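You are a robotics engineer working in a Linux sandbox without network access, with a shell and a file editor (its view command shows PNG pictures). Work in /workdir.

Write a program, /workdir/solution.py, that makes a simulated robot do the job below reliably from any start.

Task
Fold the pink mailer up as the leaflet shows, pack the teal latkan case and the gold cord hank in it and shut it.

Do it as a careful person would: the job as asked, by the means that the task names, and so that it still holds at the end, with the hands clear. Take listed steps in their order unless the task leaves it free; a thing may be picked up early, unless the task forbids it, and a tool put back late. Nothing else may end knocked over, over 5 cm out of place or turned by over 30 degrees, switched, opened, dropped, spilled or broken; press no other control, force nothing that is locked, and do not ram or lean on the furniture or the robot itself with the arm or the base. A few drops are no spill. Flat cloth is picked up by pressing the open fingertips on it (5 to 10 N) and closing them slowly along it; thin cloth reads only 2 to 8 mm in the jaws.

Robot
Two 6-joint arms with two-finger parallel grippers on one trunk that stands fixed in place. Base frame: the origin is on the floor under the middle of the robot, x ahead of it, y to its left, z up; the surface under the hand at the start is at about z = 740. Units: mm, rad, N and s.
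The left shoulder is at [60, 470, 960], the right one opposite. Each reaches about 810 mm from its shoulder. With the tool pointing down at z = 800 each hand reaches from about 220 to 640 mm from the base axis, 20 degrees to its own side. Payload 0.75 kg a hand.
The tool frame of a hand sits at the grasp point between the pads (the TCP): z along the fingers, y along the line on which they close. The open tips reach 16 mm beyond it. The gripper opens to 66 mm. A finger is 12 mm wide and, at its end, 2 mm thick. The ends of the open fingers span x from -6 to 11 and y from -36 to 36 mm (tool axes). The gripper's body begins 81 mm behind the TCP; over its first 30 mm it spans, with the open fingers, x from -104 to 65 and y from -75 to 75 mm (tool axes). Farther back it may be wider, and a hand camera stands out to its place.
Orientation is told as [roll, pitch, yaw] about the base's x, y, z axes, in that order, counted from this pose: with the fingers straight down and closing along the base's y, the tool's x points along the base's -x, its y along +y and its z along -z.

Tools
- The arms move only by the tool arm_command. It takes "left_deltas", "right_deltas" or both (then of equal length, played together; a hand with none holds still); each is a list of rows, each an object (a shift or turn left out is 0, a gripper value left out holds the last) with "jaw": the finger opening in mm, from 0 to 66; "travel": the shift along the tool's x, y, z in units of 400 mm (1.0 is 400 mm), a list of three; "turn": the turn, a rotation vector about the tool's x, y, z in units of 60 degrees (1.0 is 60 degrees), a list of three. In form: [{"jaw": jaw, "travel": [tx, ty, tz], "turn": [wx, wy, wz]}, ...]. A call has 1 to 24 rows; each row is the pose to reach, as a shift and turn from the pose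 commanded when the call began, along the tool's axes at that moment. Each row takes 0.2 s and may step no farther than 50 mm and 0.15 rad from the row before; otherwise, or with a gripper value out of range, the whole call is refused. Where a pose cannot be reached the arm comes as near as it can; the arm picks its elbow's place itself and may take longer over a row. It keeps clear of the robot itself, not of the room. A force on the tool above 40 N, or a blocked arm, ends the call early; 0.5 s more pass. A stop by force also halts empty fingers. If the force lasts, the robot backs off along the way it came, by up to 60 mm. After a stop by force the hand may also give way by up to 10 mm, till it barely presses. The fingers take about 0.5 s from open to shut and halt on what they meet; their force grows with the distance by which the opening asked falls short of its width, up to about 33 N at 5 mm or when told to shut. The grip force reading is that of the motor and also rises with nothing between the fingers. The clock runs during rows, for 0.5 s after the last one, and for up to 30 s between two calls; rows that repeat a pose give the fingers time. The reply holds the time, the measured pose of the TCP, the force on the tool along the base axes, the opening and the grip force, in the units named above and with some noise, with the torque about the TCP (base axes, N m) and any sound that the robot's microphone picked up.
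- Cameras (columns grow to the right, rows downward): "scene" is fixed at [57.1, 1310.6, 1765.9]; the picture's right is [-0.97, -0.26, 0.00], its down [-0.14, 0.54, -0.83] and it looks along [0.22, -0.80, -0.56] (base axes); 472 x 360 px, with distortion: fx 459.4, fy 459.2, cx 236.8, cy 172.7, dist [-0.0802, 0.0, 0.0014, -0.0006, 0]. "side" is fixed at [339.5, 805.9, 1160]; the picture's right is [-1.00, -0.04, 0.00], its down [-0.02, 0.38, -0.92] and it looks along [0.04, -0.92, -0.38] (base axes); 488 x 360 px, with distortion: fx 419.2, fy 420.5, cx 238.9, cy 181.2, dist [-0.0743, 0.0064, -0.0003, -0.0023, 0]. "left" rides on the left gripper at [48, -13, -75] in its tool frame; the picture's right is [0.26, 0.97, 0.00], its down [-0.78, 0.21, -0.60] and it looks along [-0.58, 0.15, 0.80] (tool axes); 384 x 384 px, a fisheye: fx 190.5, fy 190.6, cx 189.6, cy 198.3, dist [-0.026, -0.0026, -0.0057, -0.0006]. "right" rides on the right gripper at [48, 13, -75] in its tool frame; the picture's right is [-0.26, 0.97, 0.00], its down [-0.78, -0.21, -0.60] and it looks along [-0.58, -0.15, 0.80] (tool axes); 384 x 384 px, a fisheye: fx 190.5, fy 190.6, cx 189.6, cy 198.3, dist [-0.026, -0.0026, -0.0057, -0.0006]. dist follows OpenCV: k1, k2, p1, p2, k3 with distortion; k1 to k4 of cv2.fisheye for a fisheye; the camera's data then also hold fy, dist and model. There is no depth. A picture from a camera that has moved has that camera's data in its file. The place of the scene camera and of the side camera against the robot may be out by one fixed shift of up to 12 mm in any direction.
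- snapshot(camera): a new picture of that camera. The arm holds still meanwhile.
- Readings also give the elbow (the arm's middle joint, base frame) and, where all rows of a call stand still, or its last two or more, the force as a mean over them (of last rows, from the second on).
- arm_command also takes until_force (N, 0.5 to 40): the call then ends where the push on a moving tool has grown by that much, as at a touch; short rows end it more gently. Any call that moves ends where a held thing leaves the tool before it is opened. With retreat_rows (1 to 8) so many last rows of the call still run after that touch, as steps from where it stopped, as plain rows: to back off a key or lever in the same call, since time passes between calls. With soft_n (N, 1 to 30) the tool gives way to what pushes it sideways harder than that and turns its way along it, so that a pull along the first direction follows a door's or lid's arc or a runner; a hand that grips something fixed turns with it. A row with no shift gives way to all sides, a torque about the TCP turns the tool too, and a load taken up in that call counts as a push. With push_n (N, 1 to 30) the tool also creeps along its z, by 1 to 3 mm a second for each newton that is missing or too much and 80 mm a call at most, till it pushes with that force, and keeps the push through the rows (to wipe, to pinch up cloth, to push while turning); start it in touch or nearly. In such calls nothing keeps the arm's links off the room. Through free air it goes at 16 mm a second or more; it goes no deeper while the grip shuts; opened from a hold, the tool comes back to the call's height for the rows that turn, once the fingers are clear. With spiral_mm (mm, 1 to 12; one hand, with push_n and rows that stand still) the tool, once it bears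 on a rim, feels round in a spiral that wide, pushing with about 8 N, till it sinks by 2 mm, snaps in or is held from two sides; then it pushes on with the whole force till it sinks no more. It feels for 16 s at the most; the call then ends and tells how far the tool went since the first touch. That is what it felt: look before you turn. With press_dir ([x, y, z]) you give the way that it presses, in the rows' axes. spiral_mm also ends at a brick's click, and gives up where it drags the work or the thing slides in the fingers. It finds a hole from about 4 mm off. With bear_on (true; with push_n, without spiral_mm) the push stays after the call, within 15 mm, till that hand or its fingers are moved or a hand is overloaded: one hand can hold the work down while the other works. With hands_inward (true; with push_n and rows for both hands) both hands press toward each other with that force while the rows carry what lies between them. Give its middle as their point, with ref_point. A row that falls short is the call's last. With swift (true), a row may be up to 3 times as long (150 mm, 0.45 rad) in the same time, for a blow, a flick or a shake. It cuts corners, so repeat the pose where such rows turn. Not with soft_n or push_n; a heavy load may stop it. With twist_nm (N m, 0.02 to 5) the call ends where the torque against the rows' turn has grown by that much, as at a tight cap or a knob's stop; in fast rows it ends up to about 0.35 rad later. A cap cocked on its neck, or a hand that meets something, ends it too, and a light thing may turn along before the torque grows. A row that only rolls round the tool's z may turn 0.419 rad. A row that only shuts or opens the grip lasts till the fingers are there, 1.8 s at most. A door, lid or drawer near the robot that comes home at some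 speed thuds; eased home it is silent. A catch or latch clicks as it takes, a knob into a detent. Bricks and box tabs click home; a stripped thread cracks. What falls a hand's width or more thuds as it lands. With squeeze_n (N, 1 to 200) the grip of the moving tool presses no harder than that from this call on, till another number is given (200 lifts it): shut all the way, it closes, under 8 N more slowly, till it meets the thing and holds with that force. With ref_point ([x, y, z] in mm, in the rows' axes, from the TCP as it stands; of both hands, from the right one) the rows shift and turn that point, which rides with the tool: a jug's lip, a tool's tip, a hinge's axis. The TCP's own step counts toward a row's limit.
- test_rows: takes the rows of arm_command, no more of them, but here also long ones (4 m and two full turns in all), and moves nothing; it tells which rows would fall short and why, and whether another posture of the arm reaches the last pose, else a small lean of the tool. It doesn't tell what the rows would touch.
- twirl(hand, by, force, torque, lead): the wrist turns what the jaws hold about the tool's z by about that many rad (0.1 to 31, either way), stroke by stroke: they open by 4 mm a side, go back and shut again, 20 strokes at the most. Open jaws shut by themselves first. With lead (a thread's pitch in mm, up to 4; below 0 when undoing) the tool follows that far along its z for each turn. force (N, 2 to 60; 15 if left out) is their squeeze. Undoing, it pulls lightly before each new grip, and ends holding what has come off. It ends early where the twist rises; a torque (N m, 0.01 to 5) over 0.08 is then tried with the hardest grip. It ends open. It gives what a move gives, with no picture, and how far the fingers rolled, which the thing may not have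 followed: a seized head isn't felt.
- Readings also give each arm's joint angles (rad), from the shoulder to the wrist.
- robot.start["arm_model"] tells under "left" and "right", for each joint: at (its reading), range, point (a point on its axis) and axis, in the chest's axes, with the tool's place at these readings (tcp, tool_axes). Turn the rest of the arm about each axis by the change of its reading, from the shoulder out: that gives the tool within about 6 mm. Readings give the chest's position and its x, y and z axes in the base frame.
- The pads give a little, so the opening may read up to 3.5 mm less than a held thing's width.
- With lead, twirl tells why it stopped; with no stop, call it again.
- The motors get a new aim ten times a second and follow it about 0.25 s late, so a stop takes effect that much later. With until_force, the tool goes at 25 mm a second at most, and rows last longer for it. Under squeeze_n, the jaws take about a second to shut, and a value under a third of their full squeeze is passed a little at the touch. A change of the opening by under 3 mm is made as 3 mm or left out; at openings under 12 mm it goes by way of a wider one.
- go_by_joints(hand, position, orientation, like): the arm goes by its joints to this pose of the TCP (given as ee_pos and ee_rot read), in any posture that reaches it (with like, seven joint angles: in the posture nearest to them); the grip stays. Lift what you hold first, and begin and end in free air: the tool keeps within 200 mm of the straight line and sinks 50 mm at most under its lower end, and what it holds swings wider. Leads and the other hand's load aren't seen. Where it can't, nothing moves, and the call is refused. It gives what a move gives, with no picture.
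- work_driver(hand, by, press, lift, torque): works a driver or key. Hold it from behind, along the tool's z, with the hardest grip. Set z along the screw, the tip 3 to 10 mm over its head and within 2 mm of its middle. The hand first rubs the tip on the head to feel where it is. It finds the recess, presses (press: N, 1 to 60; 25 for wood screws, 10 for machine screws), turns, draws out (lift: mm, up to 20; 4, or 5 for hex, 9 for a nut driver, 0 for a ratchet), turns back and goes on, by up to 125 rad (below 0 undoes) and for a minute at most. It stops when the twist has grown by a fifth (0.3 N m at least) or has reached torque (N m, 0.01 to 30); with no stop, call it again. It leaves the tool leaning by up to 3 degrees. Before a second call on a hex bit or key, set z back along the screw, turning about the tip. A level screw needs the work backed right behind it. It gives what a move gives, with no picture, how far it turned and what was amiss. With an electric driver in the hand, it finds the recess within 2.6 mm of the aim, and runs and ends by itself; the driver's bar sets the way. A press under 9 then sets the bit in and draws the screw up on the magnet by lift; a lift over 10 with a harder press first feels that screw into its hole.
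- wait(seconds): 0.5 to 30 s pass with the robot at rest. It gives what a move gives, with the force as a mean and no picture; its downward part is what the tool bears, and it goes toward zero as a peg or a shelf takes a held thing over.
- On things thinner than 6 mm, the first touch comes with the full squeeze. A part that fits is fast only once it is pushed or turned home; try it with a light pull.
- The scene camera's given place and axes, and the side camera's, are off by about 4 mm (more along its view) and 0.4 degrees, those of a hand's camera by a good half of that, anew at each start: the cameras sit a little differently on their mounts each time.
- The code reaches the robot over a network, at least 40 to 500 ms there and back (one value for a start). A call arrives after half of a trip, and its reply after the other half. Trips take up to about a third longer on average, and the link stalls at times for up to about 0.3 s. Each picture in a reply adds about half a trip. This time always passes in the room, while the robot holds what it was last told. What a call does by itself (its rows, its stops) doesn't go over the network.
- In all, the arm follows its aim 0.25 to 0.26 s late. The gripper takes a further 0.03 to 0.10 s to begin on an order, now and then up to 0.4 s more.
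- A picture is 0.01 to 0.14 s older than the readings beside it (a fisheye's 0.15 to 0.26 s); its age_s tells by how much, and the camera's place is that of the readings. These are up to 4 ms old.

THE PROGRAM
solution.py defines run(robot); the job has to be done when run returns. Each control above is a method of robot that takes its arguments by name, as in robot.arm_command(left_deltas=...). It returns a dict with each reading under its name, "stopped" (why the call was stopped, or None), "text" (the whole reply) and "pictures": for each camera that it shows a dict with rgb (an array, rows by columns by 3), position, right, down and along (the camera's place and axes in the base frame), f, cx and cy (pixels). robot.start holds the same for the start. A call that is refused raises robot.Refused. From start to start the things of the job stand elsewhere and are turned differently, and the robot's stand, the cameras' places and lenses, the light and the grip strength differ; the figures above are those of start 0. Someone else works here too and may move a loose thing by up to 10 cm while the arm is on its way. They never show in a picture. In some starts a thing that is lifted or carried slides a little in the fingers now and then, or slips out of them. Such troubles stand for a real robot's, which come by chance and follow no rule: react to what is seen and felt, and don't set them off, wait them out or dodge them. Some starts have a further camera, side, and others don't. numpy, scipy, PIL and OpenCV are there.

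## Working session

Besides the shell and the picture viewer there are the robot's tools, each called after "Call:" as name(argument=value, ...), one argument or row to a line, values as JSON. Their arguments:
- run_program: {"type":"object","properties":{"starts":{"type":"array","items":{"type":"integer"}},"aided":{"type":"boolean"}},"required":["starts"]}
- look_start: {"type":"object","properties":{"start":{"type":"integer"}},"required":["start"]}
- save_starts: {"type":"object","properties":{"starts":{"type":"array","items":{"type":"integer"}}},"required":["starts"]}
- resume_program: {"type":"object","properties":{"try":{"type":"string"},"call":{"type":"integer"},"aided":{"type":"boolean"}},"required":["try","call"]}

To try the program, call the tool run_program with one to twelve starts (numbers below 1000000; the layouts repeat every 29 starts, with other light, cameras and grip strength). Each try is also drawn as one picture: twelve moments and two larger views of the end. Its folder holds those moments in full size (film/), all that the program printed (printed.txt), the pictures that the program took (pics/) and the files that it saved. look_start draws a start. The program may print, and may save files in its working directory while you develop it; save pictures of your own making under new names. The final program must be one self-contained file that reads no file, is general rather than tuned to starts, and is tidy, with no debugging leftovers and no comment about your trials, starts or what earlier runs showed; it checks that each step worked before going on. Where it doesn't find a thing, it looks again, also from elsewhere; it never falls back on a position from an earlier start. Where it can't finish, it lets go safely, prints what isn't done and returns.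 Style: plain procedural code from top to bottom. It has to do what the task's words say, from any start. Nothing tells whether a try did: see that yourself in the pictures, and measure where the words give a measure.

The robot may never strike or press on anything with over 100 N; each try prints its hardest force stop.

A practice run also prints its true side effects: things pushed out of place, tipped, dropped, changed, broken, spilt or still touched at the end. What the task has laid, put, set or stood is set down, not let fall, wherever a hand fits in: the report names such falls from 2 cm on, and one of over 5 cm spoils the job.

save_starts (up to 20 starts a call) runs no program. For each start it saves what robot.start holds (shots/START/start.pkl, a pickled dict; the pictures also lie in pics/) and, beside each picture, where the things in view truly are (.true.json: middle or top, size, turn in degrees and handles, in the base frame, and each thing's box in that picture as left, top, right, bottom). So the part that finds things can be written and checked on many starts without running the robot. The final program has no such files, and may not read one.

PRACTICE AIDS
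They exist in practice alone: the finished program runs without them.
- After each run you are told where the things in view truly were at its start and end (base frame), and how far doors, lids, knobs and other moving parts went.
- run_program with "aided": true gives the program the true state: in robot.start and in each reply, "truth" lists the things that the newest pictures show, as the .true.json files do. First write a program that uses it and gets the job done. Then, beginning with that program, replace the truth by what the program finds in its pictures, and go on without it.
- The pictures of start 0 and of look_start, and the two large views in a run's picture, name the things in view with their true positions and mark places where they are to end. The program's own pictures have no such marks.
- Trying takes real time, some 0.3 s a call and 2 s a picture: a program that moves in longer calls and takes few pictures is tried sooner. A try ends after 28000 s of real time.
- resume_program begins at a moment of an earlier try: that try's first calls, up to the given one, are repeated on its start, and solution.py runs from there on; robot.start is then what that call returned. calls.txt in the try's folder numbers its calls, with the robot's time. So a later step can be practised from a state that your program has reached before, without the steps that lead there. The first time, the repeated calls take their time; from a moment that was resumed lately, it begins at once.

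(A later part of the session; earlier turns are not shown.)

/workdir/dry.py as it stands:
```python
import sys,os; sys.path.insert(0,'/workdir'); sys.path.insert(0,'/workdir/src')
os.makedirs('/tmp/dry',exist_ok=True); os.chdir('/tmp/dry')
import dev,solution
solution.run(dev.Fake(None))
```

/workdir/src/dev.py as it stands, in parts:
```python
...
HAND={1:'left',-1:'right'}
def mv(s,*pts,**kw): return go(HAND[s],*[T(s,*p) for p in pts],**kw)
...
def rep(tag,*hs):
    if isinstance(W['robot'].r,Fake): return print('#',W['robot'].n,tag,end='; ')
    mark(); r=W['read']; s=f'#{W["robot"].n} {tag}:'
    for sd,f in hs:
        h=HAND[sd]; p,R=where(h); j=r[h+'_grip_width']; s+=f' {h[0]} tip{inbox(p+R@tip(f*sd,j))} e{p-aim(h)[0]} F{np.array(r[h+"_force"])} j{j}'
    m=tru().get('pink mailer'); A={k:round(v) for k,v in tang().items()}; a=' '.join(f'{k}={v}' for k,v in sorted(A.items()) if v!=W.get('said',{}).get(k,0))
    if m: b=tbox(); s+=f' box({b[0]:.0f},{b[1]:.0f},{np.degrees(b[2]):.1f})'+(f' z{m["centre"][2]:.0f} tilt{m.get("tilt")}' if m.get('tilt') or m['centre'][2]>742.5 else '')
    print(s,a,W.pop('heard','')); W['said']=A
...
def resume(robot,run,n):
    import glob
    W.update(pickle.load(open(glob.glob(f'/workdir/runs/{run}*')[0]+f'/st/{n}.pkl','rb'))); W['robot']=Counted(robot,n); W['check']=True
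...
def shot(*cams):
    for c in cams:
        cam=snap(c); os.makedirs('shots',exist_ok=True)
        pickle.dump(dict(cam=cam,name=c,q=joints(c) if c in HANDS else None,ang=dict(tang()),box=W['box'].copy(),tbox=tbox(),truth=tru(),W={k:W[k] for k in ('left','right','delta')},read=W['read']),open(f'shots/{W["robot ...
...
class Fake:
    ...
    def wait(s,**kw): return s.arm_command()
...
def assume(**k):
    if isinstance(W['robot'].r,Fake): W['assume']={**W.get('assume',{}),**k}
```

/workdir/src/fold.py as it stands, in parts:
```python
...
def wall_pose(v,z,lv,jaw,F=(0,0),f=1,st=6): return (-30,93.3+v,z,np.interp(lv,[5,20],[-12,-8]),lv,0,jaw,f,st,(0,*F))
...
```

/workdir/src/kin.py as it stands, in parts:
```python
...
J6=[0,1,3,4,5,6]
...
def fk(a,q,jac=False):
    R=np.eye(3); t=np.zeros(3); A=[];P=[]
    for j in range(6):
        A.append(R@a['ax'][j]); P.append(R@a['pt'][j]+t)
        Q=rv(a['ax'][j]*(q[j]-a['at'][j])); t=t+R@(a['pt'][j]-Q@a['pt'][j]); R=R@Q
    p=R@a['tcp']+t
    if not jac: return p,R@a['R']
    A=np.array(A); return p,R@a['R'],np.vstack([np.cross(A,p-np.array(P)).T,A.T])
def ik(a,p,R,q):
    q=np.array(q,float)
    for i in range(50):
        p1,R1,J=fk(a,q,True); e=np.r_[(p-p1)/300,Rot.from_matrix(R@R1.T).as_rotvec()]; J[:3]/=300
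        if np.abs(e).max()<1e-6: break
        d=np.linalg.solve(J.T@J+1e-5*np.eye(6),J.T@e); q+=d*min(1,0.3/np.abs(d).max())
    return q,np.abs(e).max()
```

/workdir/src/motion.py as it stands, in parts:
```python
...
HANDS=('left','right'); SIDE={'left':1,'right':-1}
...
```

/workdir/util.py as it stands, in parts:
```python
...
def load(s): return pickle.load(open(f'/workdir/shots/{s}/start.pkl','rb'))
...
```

```bash
cd /workdir
cp solution.py /tmp/s049.py; cat > solution.py <<'E'
import sys; sys.path.insert(0,'/workdir/src')
from fold import *
def run(robot):
    resume(robot,'049',162); s=1; o=HAND[-s]
    def P(v,z,lv,jaw,F=(0,0),f=1,st=6): return (-32,)+wall_pose(v,z,lv,jaw,F,f,st)[1:]
    N=lambda z,j,F=0,st=15,lv=30,v=26:(8,-v,z,-8,lv,-179,j,-1,st,(0,0,-F))
    mv(-s,*[N(2.8,j,20,lv=29) for j in (36,40,40)]); rep('spread',(-s,1),(-s,-1))
    mv(s,P(10,46,44,36),P(32,72,50,36,st=12),P(10,90,55,0,st=12),P(-16,78,55,0,st=10),P(-16,68,55,0,st=3)); rep('touch',(s,1))
    for F in (12,24,34,40):
        mv(s,*[P(-16,66,55,0,(-F*.3,-F))]*7); rep('press',(s,1))
    W['robot'].wait(seconds=8); rep('dwell',(s,1))
    mv(s,*[P(-16,65,55,0,(-2,-5))]*3); rep('eased',(s,1))
    for js in ((45,50,54),(58,61),(64,64)): mv(-s,*[N(2.8,j,20,lv=27) for j in js]); rep('spread',(-s,1),(-s,-1))
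    assume(topL=58,innerL=122)
    for F in (22,34):
        mv(s,*[P(-16,65,55,0,(-F*.3,-F))]*7); rep('press',(s,1))
        if W.get('clicks',0): break
    else:
        for lv,j in ((24,64),(21,61),(18,61)):
            mv(-s,*[N(2.8,j,24,lv=lv)]*4); rep('rock',(-s,1))
            if W.get('clicks',0): break
    shot('side')
E
python3 dry.py | grep -E "Error"
```

```text
(no output)
```

Call:
resume_program(
  try="049_start18",
  call=162,
  aided=true,
)

```text
start 18: the program ran to its end; ended at 636 s after 17 calls; force stops 0; side effects: order box is still touched; order box left roll is still touched; order box left inner is still touched; picture: runs/050_start18/film.png
truly, at the start (base frame, mm): pink mailer middle [314.0, 49.0, 741.0], turned -91.0 degrees; teal latkan case middle [396.0, 345.0, 749.0], turned 25.0 degrees; pink mailer inside top [318.0, 49.0, 743.0], turned -91.0 degrees; gold cord hank middle [410.0, -287.0, 748.0], turned -156.0 degrees; pink mailer left back ear middle [404.0, 162.0, 741.0], turned to 0.0 degrees (shut 90.0, open 0.0); pink mailer left outer wall middle [317.0, 174.0, 741.0], turned to -0.0 degrees (shut 90.0, open 0.0); pink mailer left wall top middle [318.0, 209.0, 741.0], turned to 0.0 degrees (shut 90.0, open 0.0); pink mailer left inner wall middle [319.0, 243.0, 741.0], turned to 0.0 degrees (shut 90.0, open 0.0); pink mailer left lid wing middle [492.0, 150.0, 741.0], turned to 0.0 degrees (shut 90.0, open 0.0); pink mailer back wall middle [402.0, 47.0, 741.0], turned to -0.0 degrees (shut 90.0, open 0.0); pink mailer left front ear middle [231.0, 166.0, 741.0], turned to -0.0 degrees (shut 90.0, open 0.0); pink mailer lid middle [489.0, 45.0, 741.0], turned to -0.0 degrees (shut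 90.0, open 0.0); pink mailer right outer wall middle [311.0, -76.0, 741.0], turned to -0.0 degrees (shut 90.0, open 0.0); pink mailer right wall top middle [310.0, -111.0, 741.0], turned to 0.0 degrees (shut 90.0, open 0.0); pink mailer right front ear middle [225.0, -64.0, 741.0], turned to -0.0 degrees (shut 90.0, open 0.0); pink mailer right inner wall middle [309.0, -145.0, 741.0], turned to 0.0 degrees (shut 90.0, open 0.0)
truly, at the end (base frame, mm): pink mailer middle [360.0, -5.0, 742.0], turned -94.0 degrees; teal latkan case middle [396.0, 345.0, 749.0], turned 25.0 degrees; pink mailer inside top [364.0, -5.0, 743.0], turned -94.0 degrees; gold cord hank middle [410.0, -287.0, 748.0], turned -156.0 degrees; pink mailer left wall top middle [367.0, 85.0, 806.0], turned to 70.1 degrees (shut 90.0, open 0.0); pink mailer left inner wall middle [366.0, 80.0, 776.0], turned to 106.9 degrees (shut 90.0, open 0.0); pink mailer left front ear middle [331.0, 88.0, 775.0], turned to 89.5 degrees (shut 90.0, open 0.0); pink mailer left outer wall middle [367.0, 88.0, 773.0], turned to 89.6 degrees (shut 90.0, open 0.0); pink mailer left back ear middle [402.0, 82.0, 775.0], turned to 89.5 degrees (shut 90.0, open 0.0); pink mailer back wall middle [421.0, -9.0, 773.0], turned to 82.2 degrees (shut 90.0, open 0.0); pink mailer front wall middle [299.0, 0.0, 773.0], turned to 82.3 degrees (shut 90.0, open 0.0); pink mailer left lid wing middle [440.0, 95.0, 859.0], turned to 0.0 degrees (shut 90.0, open 0.0); pink mailer lid middle [433.0, -10.0, 859.0], turned to -0.4 degrees (shut 90.0, open 0.0); pink mailer right front ear middle [318.0, -88.0, 775.0], turned to 98.8 degrees (shut 90.0, open 0.0); pink mailer right back ear middle [389.0, -100.0, 775.0], turned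 to 83.0 degrees (shut 90.0, open 0.0); pink mailer right outer wall middle [351.0, -130.0, 742.0], turned to 0.2 degrees (shut 90.0, open 0.0)
truly, parts that move: pink mailer left back ear turns from 90 (shut) to 0 (open) degrees: 0 at the start, 0 to 92 on the way, 89.5 at the end; pink mailer left outer wall turns from 90 (shut) to 0 (open) degrees: -0 at the start, -0 to 90.6 on the way, 89.6 at the end; pink mailer left wall top turns from 90 (shut) to 0 (open) degrees: 0 at the start, 0 to 70.1 on the way, 70.1 at the end; pink mailer left inner wall turns from 90 (shut) to 0 (open) degrees: 0 at the start, 0 to 122.5 on the way, 106.9 at the end; pink mailer left lid wing turns from 90 (shut) to 0 (open) degrees: 0 at the start, 0 to 0 on the way, 0 at the end; pink mailer back wall turns from 90 (shut) to 0 (open) degrees: -0 at the start, -0 to 85.5 on the way, 82.2 at the end; pink mailer left front ear turns from 90 (shut) to 0 (open) degrees: -0 at the start, -0 to 91.9 on the way, 89.5 at the end; pink mailer lid turns from 90 (shut) to 0 (open) degrees: -0 at the start, -0.6 to -0 on the way, -0.4 at the end
#163 spread: r tip[ 5.5 59.6 22.3] e[-1.7 -0.5  0.7] F[-2.8 -3.6 15.5] j38.1 r tip[ 6.5 26.1  4.1] e[-1.7 -0.5  0.7] F[-2.8 -3.6 15.5] j38.1 box(360,-6,-4.7) back=78 bearL=89 innerL=116 topL=40 
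#164 touch: l tip[-27.4  72.1  78.1] e[ 4.4 -5.1  9.9] F[-2.8  2.3  2.2] j0.0 box(360,-6,-4.7) innerL=115 
#165 press: l tip[-34.1  75.4  66.5] e[-2.2 -1.9  0.5] F[ 0.8 -0.1  8.7] j0.0 box(360,-6,-4.7) innerL=112 outerL=89 topL=43 
#166 press: l tip[-33.2  75.4  67. ] e[-1.3 -1.9  1. ] F[ 8.2 -7.  14.5] j0.0 box(360,-6,-4.7) innerL=110 topL=45 
#167 press: l tip[-34.7  75.6  65.4] e[-2.7 -1.6 -0.6] F[10.2 -7.9 19.2] j0.0 box(360,-6,-4.6) back=79 innerL=107 topL=48 
#168 press: l tip[-34.3  75.6  65.5] e[-2.3 -1.6 -0.5] F[11.4 -5.6 24.4] j0.0 box(360,-6,-4.6) fearL=89 innerL=103 topL=53 
#169 dwell: l tip[-35.2  75.8  64.5] e[-3.2 -1.5 -1.5] F[ 9.7 -5.9 23. ] j0.0 box(359,-5,-4.2) innerL=97 topL=59 
#170 eased: l tip[-30.7  74.6  69.3] e[ 1.2 -2.7  4.2] F[-1.2  0.3 -2.9] j0.0 box(359,-5,-4.2) innerL=103 topL=54 
#171 spread: r tip[ 4.4 72.  27.4] e[-2.8 -1.1  0.8] F[-4.  -5.6 16.3] j51.9 r tip[ 5.3 25.6  4.2] e[-2.8 -1.1  0.8] F[-4.  -5.6 16.3] j51.9 box(359,-6,-4.4) back=80 bearL=90 innerL=113 outerL=90 
#172 spread: r tip[ 5.  74.3 27.4] e[-2.2 -3.6 -1.4] F[ -5.4 -11.2  16.7] j55.8 r tip[ 5.6 24.2  2.9] e[-2.2 -3.6 -1.4] F[ -5.4 -11.2  16.7] j55.8 box(359,-6,-4.4) fearL=90 front=81 innerL=117 
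#173 spread: r tip[ 6.2 75.7 29.1] e[-1.1 -4.8 -1. ] F[ -4.7 -11.7  18.6] j58.5 r tip[ 6.6 23.2  3.3] e[-1.1 -4.8 -1. ] F[ -4.7 -11.7  18.6] j58.5 box(360,-6,-4.6) innerL=120 topL=53 
#174 press: l tip[-32.   78.5  66.6] e[-0.1  1.2  1.6] F[ 8.  -3.5 13.9] j0.0 box(360,-6,-4.4) back=81 innerL=121 topL=55 
#175 press: l tip[-32.4  78.3  65.6] e[-0.5  1.   0.6] F[ 8.4 -1.3 22.9] j0.0 box(360,-6,-4.4) innerL=119 topL=59 
#176 rock: r tip[ 6.1 80.3 28.2] e[-1.3 -2.8  0.3] F[-4.9 -8.  20.4] j61.2 box(360,-5,-4.4) back=82 front=82 innerL=118 topL=62 
#177 rock: r tip[ 7.4 77.9 24.2] e[-0.1 -5.2  0. ] F[ -5.5 -13.6  20.7] j61.5 box(360,-5,-4.4) innerL=112 topL=66 

   near at #178 of 4 rows: {'r fing-innerL': (-3, 0)}
#178 rock: r tip[ 9.1 76.1 21.9] e[ 1.4 -8.   0.9] F[ -7.5 -19.7  22.8] j61.2 box(360,-5,-4.2) innerL=107 topL=70
```

```bash
cd /workdir
cat > /tmp/k2.py <<'E'
import sys,os,glob,pickle; sys.path.insert(0,'/workdir/src')
from motion import *
np.set_printoptions(precision=1,suppress=True,linewidth=200)
X=[];Y=[]
for run in ('042','043','045','046','047','048','049','050'):
  for f in sorted(glob.glob(f'/workdir/runs/{run}*/st/*.pkl')):
    w=pickle.load(open(f,'rb')); r=w['read']
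    if r.get('stopped'): continue
    for h in HANDS:
        a=w[h]; qm=np.array(r[h+'_joint angles'])[J6]; qc,e=ik(a,*a['cmd'],qm); J=fk(a,qm,True)[2]
        tau=J[:3].T@np.array(r[h+'_force'])/1000+J[3:].T@np.array(r[h+'_moment'])
        X.append(-tau);Y.append((qc-qm)*1000)
        if run=='050' and h=='left' and int(f[-7:-4]) in (164,165,166,168,170,175): print(f[-7:-4],'tau',-tau,'dq',(qc-qm)*1000,'bend',a['bend']*1000,'way',a['way'],'q',qm.round(2).tolist())
X=np.array(X);Y=np.array(Y)
for j in range(6):
    A=np.c_[X[:,j],np.ones(len(X))]; c=np.linalg.lstsq(A,Y[:,j],rcond=None)[0]; print(j,c,'res',np.std(Y[:,j]-A@c).round(1),'range',X[:,j].min().round(1),X[:,j].max().round(1))
E
python3 /tmp/k2.py
```

```text
164 tau [-0.4  0.5 -0.8  0.2 -0.2 -0. ] dq [  1.6  13.2  -2.3  13.   10.4 -17.7] bend [0. 0. 0. 0. 0. 0.] way [ 1.  1. -1.  1.  1. -1.] q [0.7, 0.48, 2.15, 2.04, 0.65, -1.2]
165 tau [ 0.3  4.   2.5 -0.5 -1.1 -0. ] dq [  1.9  19.6  12.2 -12.   -9.1  -2.8] bend [ 6.3 19.1  8.2 -7.  -6.4  0. ] way [ 1.   1.   1.   0.7 -0.9 -1. ] q [0.7, 0.5, 2.17, 2.06, 0.65, -1.22]
166 tau [ 1.2  8.1  7.8 -1.8 -2.1 -0.1] dq [ 10.1  38.7  22.3 -27.7 -17.   -4.7] bend [ 12.6  38.1  16.3 -14.  -12.9   0.1] way [ 1.  1.  1. -1. -1. -1.] q [0.7, 0.5, 2.16, 2.06, 0.65, -1.22]
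168 tau [ 2.7 12.9 11.  -2.6 -3.3 -0.1] dq [ 15.5  62.1  29.2 -49.  -24.5   2.5] bend [ 20.9  63.5  27.2 -23.3 -21.5   0.1] way [ 1.  1.  1. -1. -1. -1.] q [0.7, 0.5, 2.17, 2.07, 0.65, -1.23]
170 tau [-0.3 -1.6 -1.3  0.3  0.5 -0. ] dq [ -3.9 -20.5  -9.4   0.7   2.8  -5.8] bend [ 3.5  7.8  3.  -2.8 -2.4  0. ] way [-1. -1. -1.  1.  1. -1.] q [0.7, 0.5, 2.16, 2.06, 0.66, -1.22]
175 tau [ 2.8 11.6  8.8 -2.2 -3.  -0.1] dq [ 20.4  57.7  21.7 -38.3 -21.1  -8.6] bend [ 17.8  54.   23.  -19.8 -18.3   0.1] way [ 1.  1.  1. -1. -1. -1.] q [0.7, 0.5, 2.17, 2.07, 0.65, -1.22]
0 [5.9 1.3] res 4.2 range -1.2 7.7
1 [  4.9 -12.1] res 13.8 range -3.7 16.2
2 [ 3.  -5.1] res 5.5 range -5.0 11.4
3 [15.1 -0. ] res 7.8 range -2.6 1.2
4 [6.2 0.7] res 5.8 range -3.8 3.8
5 [49.2 -0.8] res 7.8 range -0.8 0.4
```

```bash
cd /workdir && ls && wc -l src/*.py && cat src/motion.py src/dev.py
```

```text
an1.py
an2.py
an3.py
an4.py
an5.py
an6.py
an7.py
an8.py
an9.py
cal18.pkl
dry.py
film.py
parts.py
pics
reach.py
runs
shots
show.py
solution.py
src
start0
util.py
v
   61 src/calib.py
  120 src/dev.py
   87 src/fold.py
   26 src/kin.py
   74 src/model.py
   73 src/motion.py
  441 total
import re
import numpy as np
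from kin import *
HANDS=('left','right'); SIDE={'left':1,'right':-1}
SAG=np.array([0,18,5.5,0,.5,0])/1000; DRAG=np.array([4.5,16,11.5,7,7,6])/1000
SOFT=np.array([6,3.7,3.6,13,5,31])/1e6
W={}; CHECK=[None]
class Stopped(Exception): pass
def log3(R): return Rot.from_matrix(R).as_rotvec()
def joints(h): return np.array(W['read'][h+'_joint angles'])[J6]
def begin(robot):
    W.update(robot=robot,read=robot.start)
    for h in HANDS:
        a=mkarm(robot.start,h); W[h]=a
        a.update(off=np.zeros(6),q=a['at'].copy(),way=np.zeros(6),cmd=fk(a,a['at']),jaw=66.,bias=np.zeros(6))
def where(h): return fk(W[h],joints(h)+W[h]['off'])
def aim(h): return fk(W[h],W[h]['q']+W[h]['off'])
def home(h,p,R):
    a=W[h]; q,e=ik(a,np.array(p,float),R,a['q']); 
    r=W['robot'].go_by_joints(hand=h,position=[float(x) for x in p],orientation=[float(x) for x in Rot.from_matrix(R@R0.T).as_euler('xyz')]); W['read']=r
    a.update(q=q,cmd=(np.array(p,float),R),way=np.zeros(6))
def rows_for(h,path):
    a=W[h]; out=[]
    for p,R,jaw,F in path:
        q,e=ik(a,p,R,a['q']+a['off']); q=q-a['off']
        if e>1e-3 or (q<a['rng'][:,0]+.02).any() or (q>a['rng'][:,1]-.02).any() or q[2]<.3: raise RuntimeError(f'{h} cannot reach {p.round()} {q.round(2)} {e}')
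        bend=SOFT*(F@fk(a,q,True)[2][:3]); a['way']=np.clip(a['way']+(q+bend-a['q']-a.get('bend',0))/.002,-1,1); a.update(q=q,bend=bend,push=F)
        if jaw is not None: a['jaw']=jaw
        out.append((*fk(a,q+bend-SAG-a['bias']+DRAG*a['way']),a['jaw']))
    return out
def play(paths,**kw):
    n=max(len(p) for p in paths.values())
    if W.get('check'): CHECK[0](paths)
    C={h:rows_for(h,list(paths[h])+[paths[h][-1]]*(n-len(paths[h]))) if h in paths else [(*W[h].get('goal',W[h]['cmd']),W[h]['jaw'])]*n for h in HANDS}
    for h in HANDS: W[h]['goal']=C[h][-1][:2]
    i=0
    while i<n:
        last={h:W[h]['cmd'] for h in HANDS}; D={h:[] for h in HANDS}; at=[]
        for m in range(i,n):
            k=int(max(max(np.linalg.norm(C[h][m][0]-last[h][0])/48,np.linalg.norm(log3(last[h][1].T@C[h][m][1]))/.145) for h in C))+1
            for h in C:
                p,R,j=C[h][m]; p0,Ra=last[h]
                D[h]+=[(p0+(p-p0)*(t+1)/k,Ra@rv(log3(Ra.T@R)*(t+1)/k),j) for t in range(k)]; last[h]=(p,R)
            at+=[m]*(k-1)+[m+1]
        size=-(-len(at)//-(-len(at)//24)); arg={}
        for h in D:
            p0,Ra=W[h]['cmd']
            arg[h+'_deltas']=[dict(jaw=float(j),travel=(Ra.T@(p-p0)/400).tolist(),turn=(log3(Ra.T@R)/(np.pi/3)).tolist()) for p,R,j in D[h][:size]]
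            W[h]['cmd']=D[h][size-1][:2]
        r=W['robot'].arm_command(**arg,**kw); W['read']=r
        if r['stopped']:
            print('STOPPED',r['stopped'][:70])
            for h in D: W[h]['cmd']=pose(r,h)
            if 'left the tool' in r['stopped']:
                row=int(re.search(r'row (\d+)',r['stopped'])[1]); i=min(at[row-3] if row>2 else i,n-1); continue
            for h in D: W[h].update(q=joints(h)+SAG,push=np.zeros(3),bend=0,goal=W[h]['cmd'])
            raise Stopped(r['stopped'])
        i=at[size-1]
    return r
def route(h,pts,step=25,turn=.1):
    """pts: list of (p,R[,jaw[,step]])"""
    p0,Ra=aim(h); out=[]; F0=W[h].get('push',np.zeros(3))
    for w in pts:
        p,R=np.array(w[0],float),w[1]; jaw=w[2] if len(w)>2 else None; st=w[3] if len(w)>3 else step
        F=w[4] if len(w)>4 else np.zeros(3)
        r=log3(Ra.T@R); k=int(max(np.linalg.norm(p-p0)/st,np.linalg.norm(r)/turn,np.linalg.norm(F-F0)/6))+1
        out+=[(p0+(p-p0)*(i+1)/k,Ra@rv(r*(i+1)/k),jaw,F0+(F-F0)*(i+1)/k) for i in range(k)]; p0,Ra,F0=p,R,F
    return out
def go(h,*pts,step=25,**kw): return play({h:route(h,pts,step)},**kw)
def both(L,Rr,step=25,**kw): return play({'left':route('left',L,step),'right':route('right',Rr,step)},**kw)
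def snap(c):
    r=W['robot'].snapshot(camera=c); W['truth']=r.get('truth'); return r['pictures'][c]
def deg(*e): return eul(np.radians(e))
import pickle,os
from calib import *
np.set_printoptions(precision=1,suppress=True,linewidth=200)
SHORT={'front wall':'front','back wall':'back','lid':'lid','tuck flap':'tuck'}
for s,k in (('left','L'),('right','R')):
    for a,b in (('front ear','fear'),('back ear','bear'),('outer wall','outer'),('wall top','top'),('inner wall','inner'),('lid wing','wing')): SHORT[s+' '+a]=b+k
def tru(r=None):
    t=(r or W['read']).get('truth') or []; t=t['things'] if isinstance(t,dict) else t
    return {x['name']:x for x in t}
def tbox(r=None):
    T=tru(r); m=T['pink mailer']; y=np.radians(m['yaw']+90); A=[];Bb=[]
    for n,p in (('left outer wall',(0,93.3)),('right outer wall',(0,-93.3)),('front wall',(-56.5,0)),('back wall',(56.5,0))):
        if 'pink mailer '+n in T: A.append(p);Bb.append(T['pink mailer '+n]['pivot'][:2])
    if len(A)==4:
        A=np.array(A);Bb=np.array(Bb); c=Bb.mean(0); Bb=Bb-c; y2=np.arctan2((A[:,0]*Bb[:,1]-A[:,1]*Bb[:,0]).sum(),(A*Bb).sum()); return np.r_[c,y2]
    return np.array([m['centre'][0],m['centre'][1],y])
def tang(r=None):
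    W.setdefault('tang',{}).update({SHORT[n[12:]]:t['now'] for n,t in tru(r).items() if 'now' in t and n[12:] in SHORT}); return W['tang']
def tlocate():
    if isinstance(W['robot'].r,Fake): return
    W['box'][:3]=tbox()+W['delta']
def B(u,v,z=0):
    o,R=boxframe(W['box']); return o+R@np.array([u,v,z-1.3])
def inbox(p):
    o,R=boxframe(W['box']); return R.T@(p-o)+[0,0,1.3]
def tip(f,jaw): return np.array([2.5,f*jaw/2,17.])
def T(s,u,v,z,lu=0,lv=0,spin=0,jaw=0,f=0,step=25,push=(0,0,0)):
    """tool pose of the hand on side s, given for the left side and mirrored"""
    R=boxframe(W['box'])[1]@rv(np.radians([-lv*s,lu,0]))@rv([0,0,np.radians(spin*s)])@R0
    return (B(u,v*s,z)-R@tip(f*s,jaw),R,jaw,step,boxframe(W['box'])[1]@(np.array(push)*[1,s,1]))
HAND={1:'left',-1:'right'}
def mv(s,*pts,**kw): return go(HAND[s],*[T(s,*p) for p in pts],**kw)
def mv2(L,Rr=None,**kw): return both([T(1,*p) for p in L],[T(-1,*p) for p in (Rr or L)],**kw)
def rep(tag,*hs):
    if isinstance(W['robot'].r,Fake): return print('#',W['robot'].n,tag,end='; ')
    mark(); r=W['read']; s=f'#{W["robot"].n} {tag}:'
    for sd,f in hs:
        h=HAND[sd]; p,R=where(h); j=r[h+'_grip_width']; s+=f' {h[0]} tip{inbox(p+R@tip(f*sd,j))} e{p-aim(h)[0]} F{np.array(r[h+"_force"])} j{j}'
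    m=tru().get('pink mailer'); A={k:round(v) for k,v in tang().items()}; a=' '.join(f'{k}={v}' for k,v in sorted(A.items()) if v!=W.get('said',{}).get(k,0))
    if m: b=tbox(); s+=f' box({b[0]:.0f},{b[1]:.0f},{np.degrees(b[2]):.1f})'+(f' z{m["centre"][2]:.0f} tilt{m.get("tilt")}' if m.get('tilt') or m['centre'][2]>742.5 else '')
    print(s,a,W.pop('heard','')); W['said']=A
class Counted:
    def __init__(s,r,n): s.r=r; s.n=n; s.start=r.start; s.Refused=r.Refused
    def __getattr__(s,k):
        def f(**kw):
            r=getattr(s.r,k)(**kw); s.n+=1
            if 'left_ee_pos' in r: W['read']=r
            for l in r['text'].split('\n'):
                if any(w in l for w in ('sound','heard','short','click','thud','reach','near')): W['heard']=W.get('heard','')+f' [{s.n}: {l[:150]}]'
            W['clicks']=W.get('clicks',0)+sum(l.count('click') for l in r['text'].split('\n') if l.startswith('heard'))
            W['last']=r; mark()
            return r
        return f
def devbegin(robot): begin(Counted(robot,0)); W['check']=True
def resume(robot,run,n):
    import glob
    W.update(pickle.load(open(glob.glob(f'/workdir/runs/{run}*')[0]+f'/st/{n}.pkl','rb'))); W['robot']=Counted(robot,n); W['check']=True
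def mark():
    os.makedirs('st',exist_ok=True); pickle.dump({k:v for k,v in W.items() if k not in('robot','last')},open(f'st/{W["robot"].n}.pkl','wb'))
def shot(*cams):
    for c in cams:
        cam=snap(c); os.makedirs('shots',exist_ok=True)
        pickle.dump(dict(cam=cam,name=c,q=joints(c) if c in HANDS else None,ang=dict(tang()),box=W['box'].copy(),tbox=tbox(),truth=tru(),W={k:W[k] for k in ('left','right','delta')},read=W['read']),open(f'shots/{W["robot"].n}.pkl','wb'))
# ---- clearance checker
def hand_boxes(jaw):
    Bx=[('rail',(-30,30),(-75,75),(-112,-81)),('d405',(-104,-30),(-24,24),(-135,-83)),('eye',(30,65),(-13-14,13+14),(-95,-68)),('motor',(-35,35),(-35,35),(-235,-112))]
    for s in (1,-1):
        for x,y,z in (((-27,32),(5,27),(-81,-45)),((-20,18),(3,23),(-45,-25))): Bx.append(('fing',x,tuple(sorted(s*(jaw/2+np.array(y)))),z))
    return [b[0] for b in Bx],np.array([b[1:] for b in Bx],float)
def cloud(Bx):
    P=[]
    for b in Bx:
        g=np.stack(np.meshgrid(*[np.linspace(a,c,int((c-a)/18)+2) for a,c in b]),-1).reshape(-1,3); P.append(g)
    return np.vstack(P)
def bdist(P,Bx):
    d=np.abs(P[:,None]-Bx.mean(2))-(Bx[:,:,1]-Bx[:,:,0])/2
    return np.linalg.norm(np.maximum(d,0),axis=2)+np.minimum(d.max(2),0)
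def panel_points():
    out={}
    for n,p in PANELS.items():
        Q=p['poly']; lo,hi=Q.min(0),Q.max(0); G=[(u,v,0) for u in np.arange(lo[0],hi[0],14) for v in np.arange(lo[1],hi[1],14) if cv2.pointPolygonTest(Q[:,:2].astype(np.float32),(u,v),False)>=0]
        out[n]=np.vstack([G]+[np.linspace(a,b,int(np.linalg.norm(b-a)/10)+2) for a,b in zip(Q,np.roll(Q,-1,0))])
    return out
PP=panel_points()
def check(paths):
    n=max(len(p) for p in paths.values()); worst={}; q={h:W[h]['q']+W[h]['off'] for h in HANDS}; jaw={h:W[h]['jaw'] for h in HANDS}
    PX=None
    if 'box' in W:
        F=frames({**tang(),**W.get('assume',{})}); o,RB=boxframe(W['box']); PX=np.vstack([o+(PP[k]@F[k][0].T+F[k][1])@RB.T for k in PP]); PN=[k for k in PP for _ in PP[k]]
    def note(k,d,i):
        if d<worst.get(k,(1e9,))[0]: worst[k]=(round(float(d),2 if 'q4' in k else None),i)
    for i in range(n):
        S={}
        for h in HANDS:
            if h in paths:
                p,R,j=paths[h][min(i,len(paths[h])-1)][:3]; jaw[h]=jaw[h] if j is None else j; q[h],e=ik(W[h],p,R,q[h]); note(h[0]+' q4',abs(q[h][4]),i)
            else: p,R=aim(h)
            S[h]=(p,R,*hand_boxes(jaw[h]))
        if i%2 and i<n-1: continue
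        for h in paths:
            p,R,N,Bx=S[h]; C=p+cloud(Bx)@R.T; note(h[0]+' table',C[:,2].min()-740,i); note(h[0]+' platform',np.maximum(C[:,0]-180,C[:,2]-833).min(),i)
            p2,R2,N2,B2=S[HANDS[1-HANDS.index(h)]]; D=bdist((C-p2)@R2,B2); note('hands '+N2[D.min(0).argmin()],D.min(),i)
            if PX is not None:
                D=bdist((PX-p)@R,Bx); a,b=np.unravel_index(D.argmin(),D.shape); note(f'{h[0]} {N[b]}-{PN[a]}',D.min(),i)
    bad={k:v for k,v in worst.items() if v[0]<(.3 if 'q4' in k else 12 if 'hands' in k else 1 if 'fing' in k else 6)}
    if bad: print(f'\n   near at #{W["robot"].n+1} of {n} rows:',bad)
CHECK[0]=check
class Fake:
    """kinematic stand-in for dry runs"""
    Refused=Exception
    def __init__(s,start): s.start=start
    def arm_command(s,**kw):
        r=dict(W['read']); r['stopped']=None; r['text']=''
        for h in HANDS:
            q=np.zeros(7); q[J6]=W[h]['q']; r[h+'_joint angles']=q; r[h+'_grip_width']=W[h]['jaw']
        return r
    def wait(s,**kw): return s.arm_command()
    def snapshot(s,camera): return dict(s.arm_command(),pictures={camera:None})
def assume(**k):
    if isinstance(W['robot'].r,Fake): W['assume']={**W.get('assume',{}),**k}
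```

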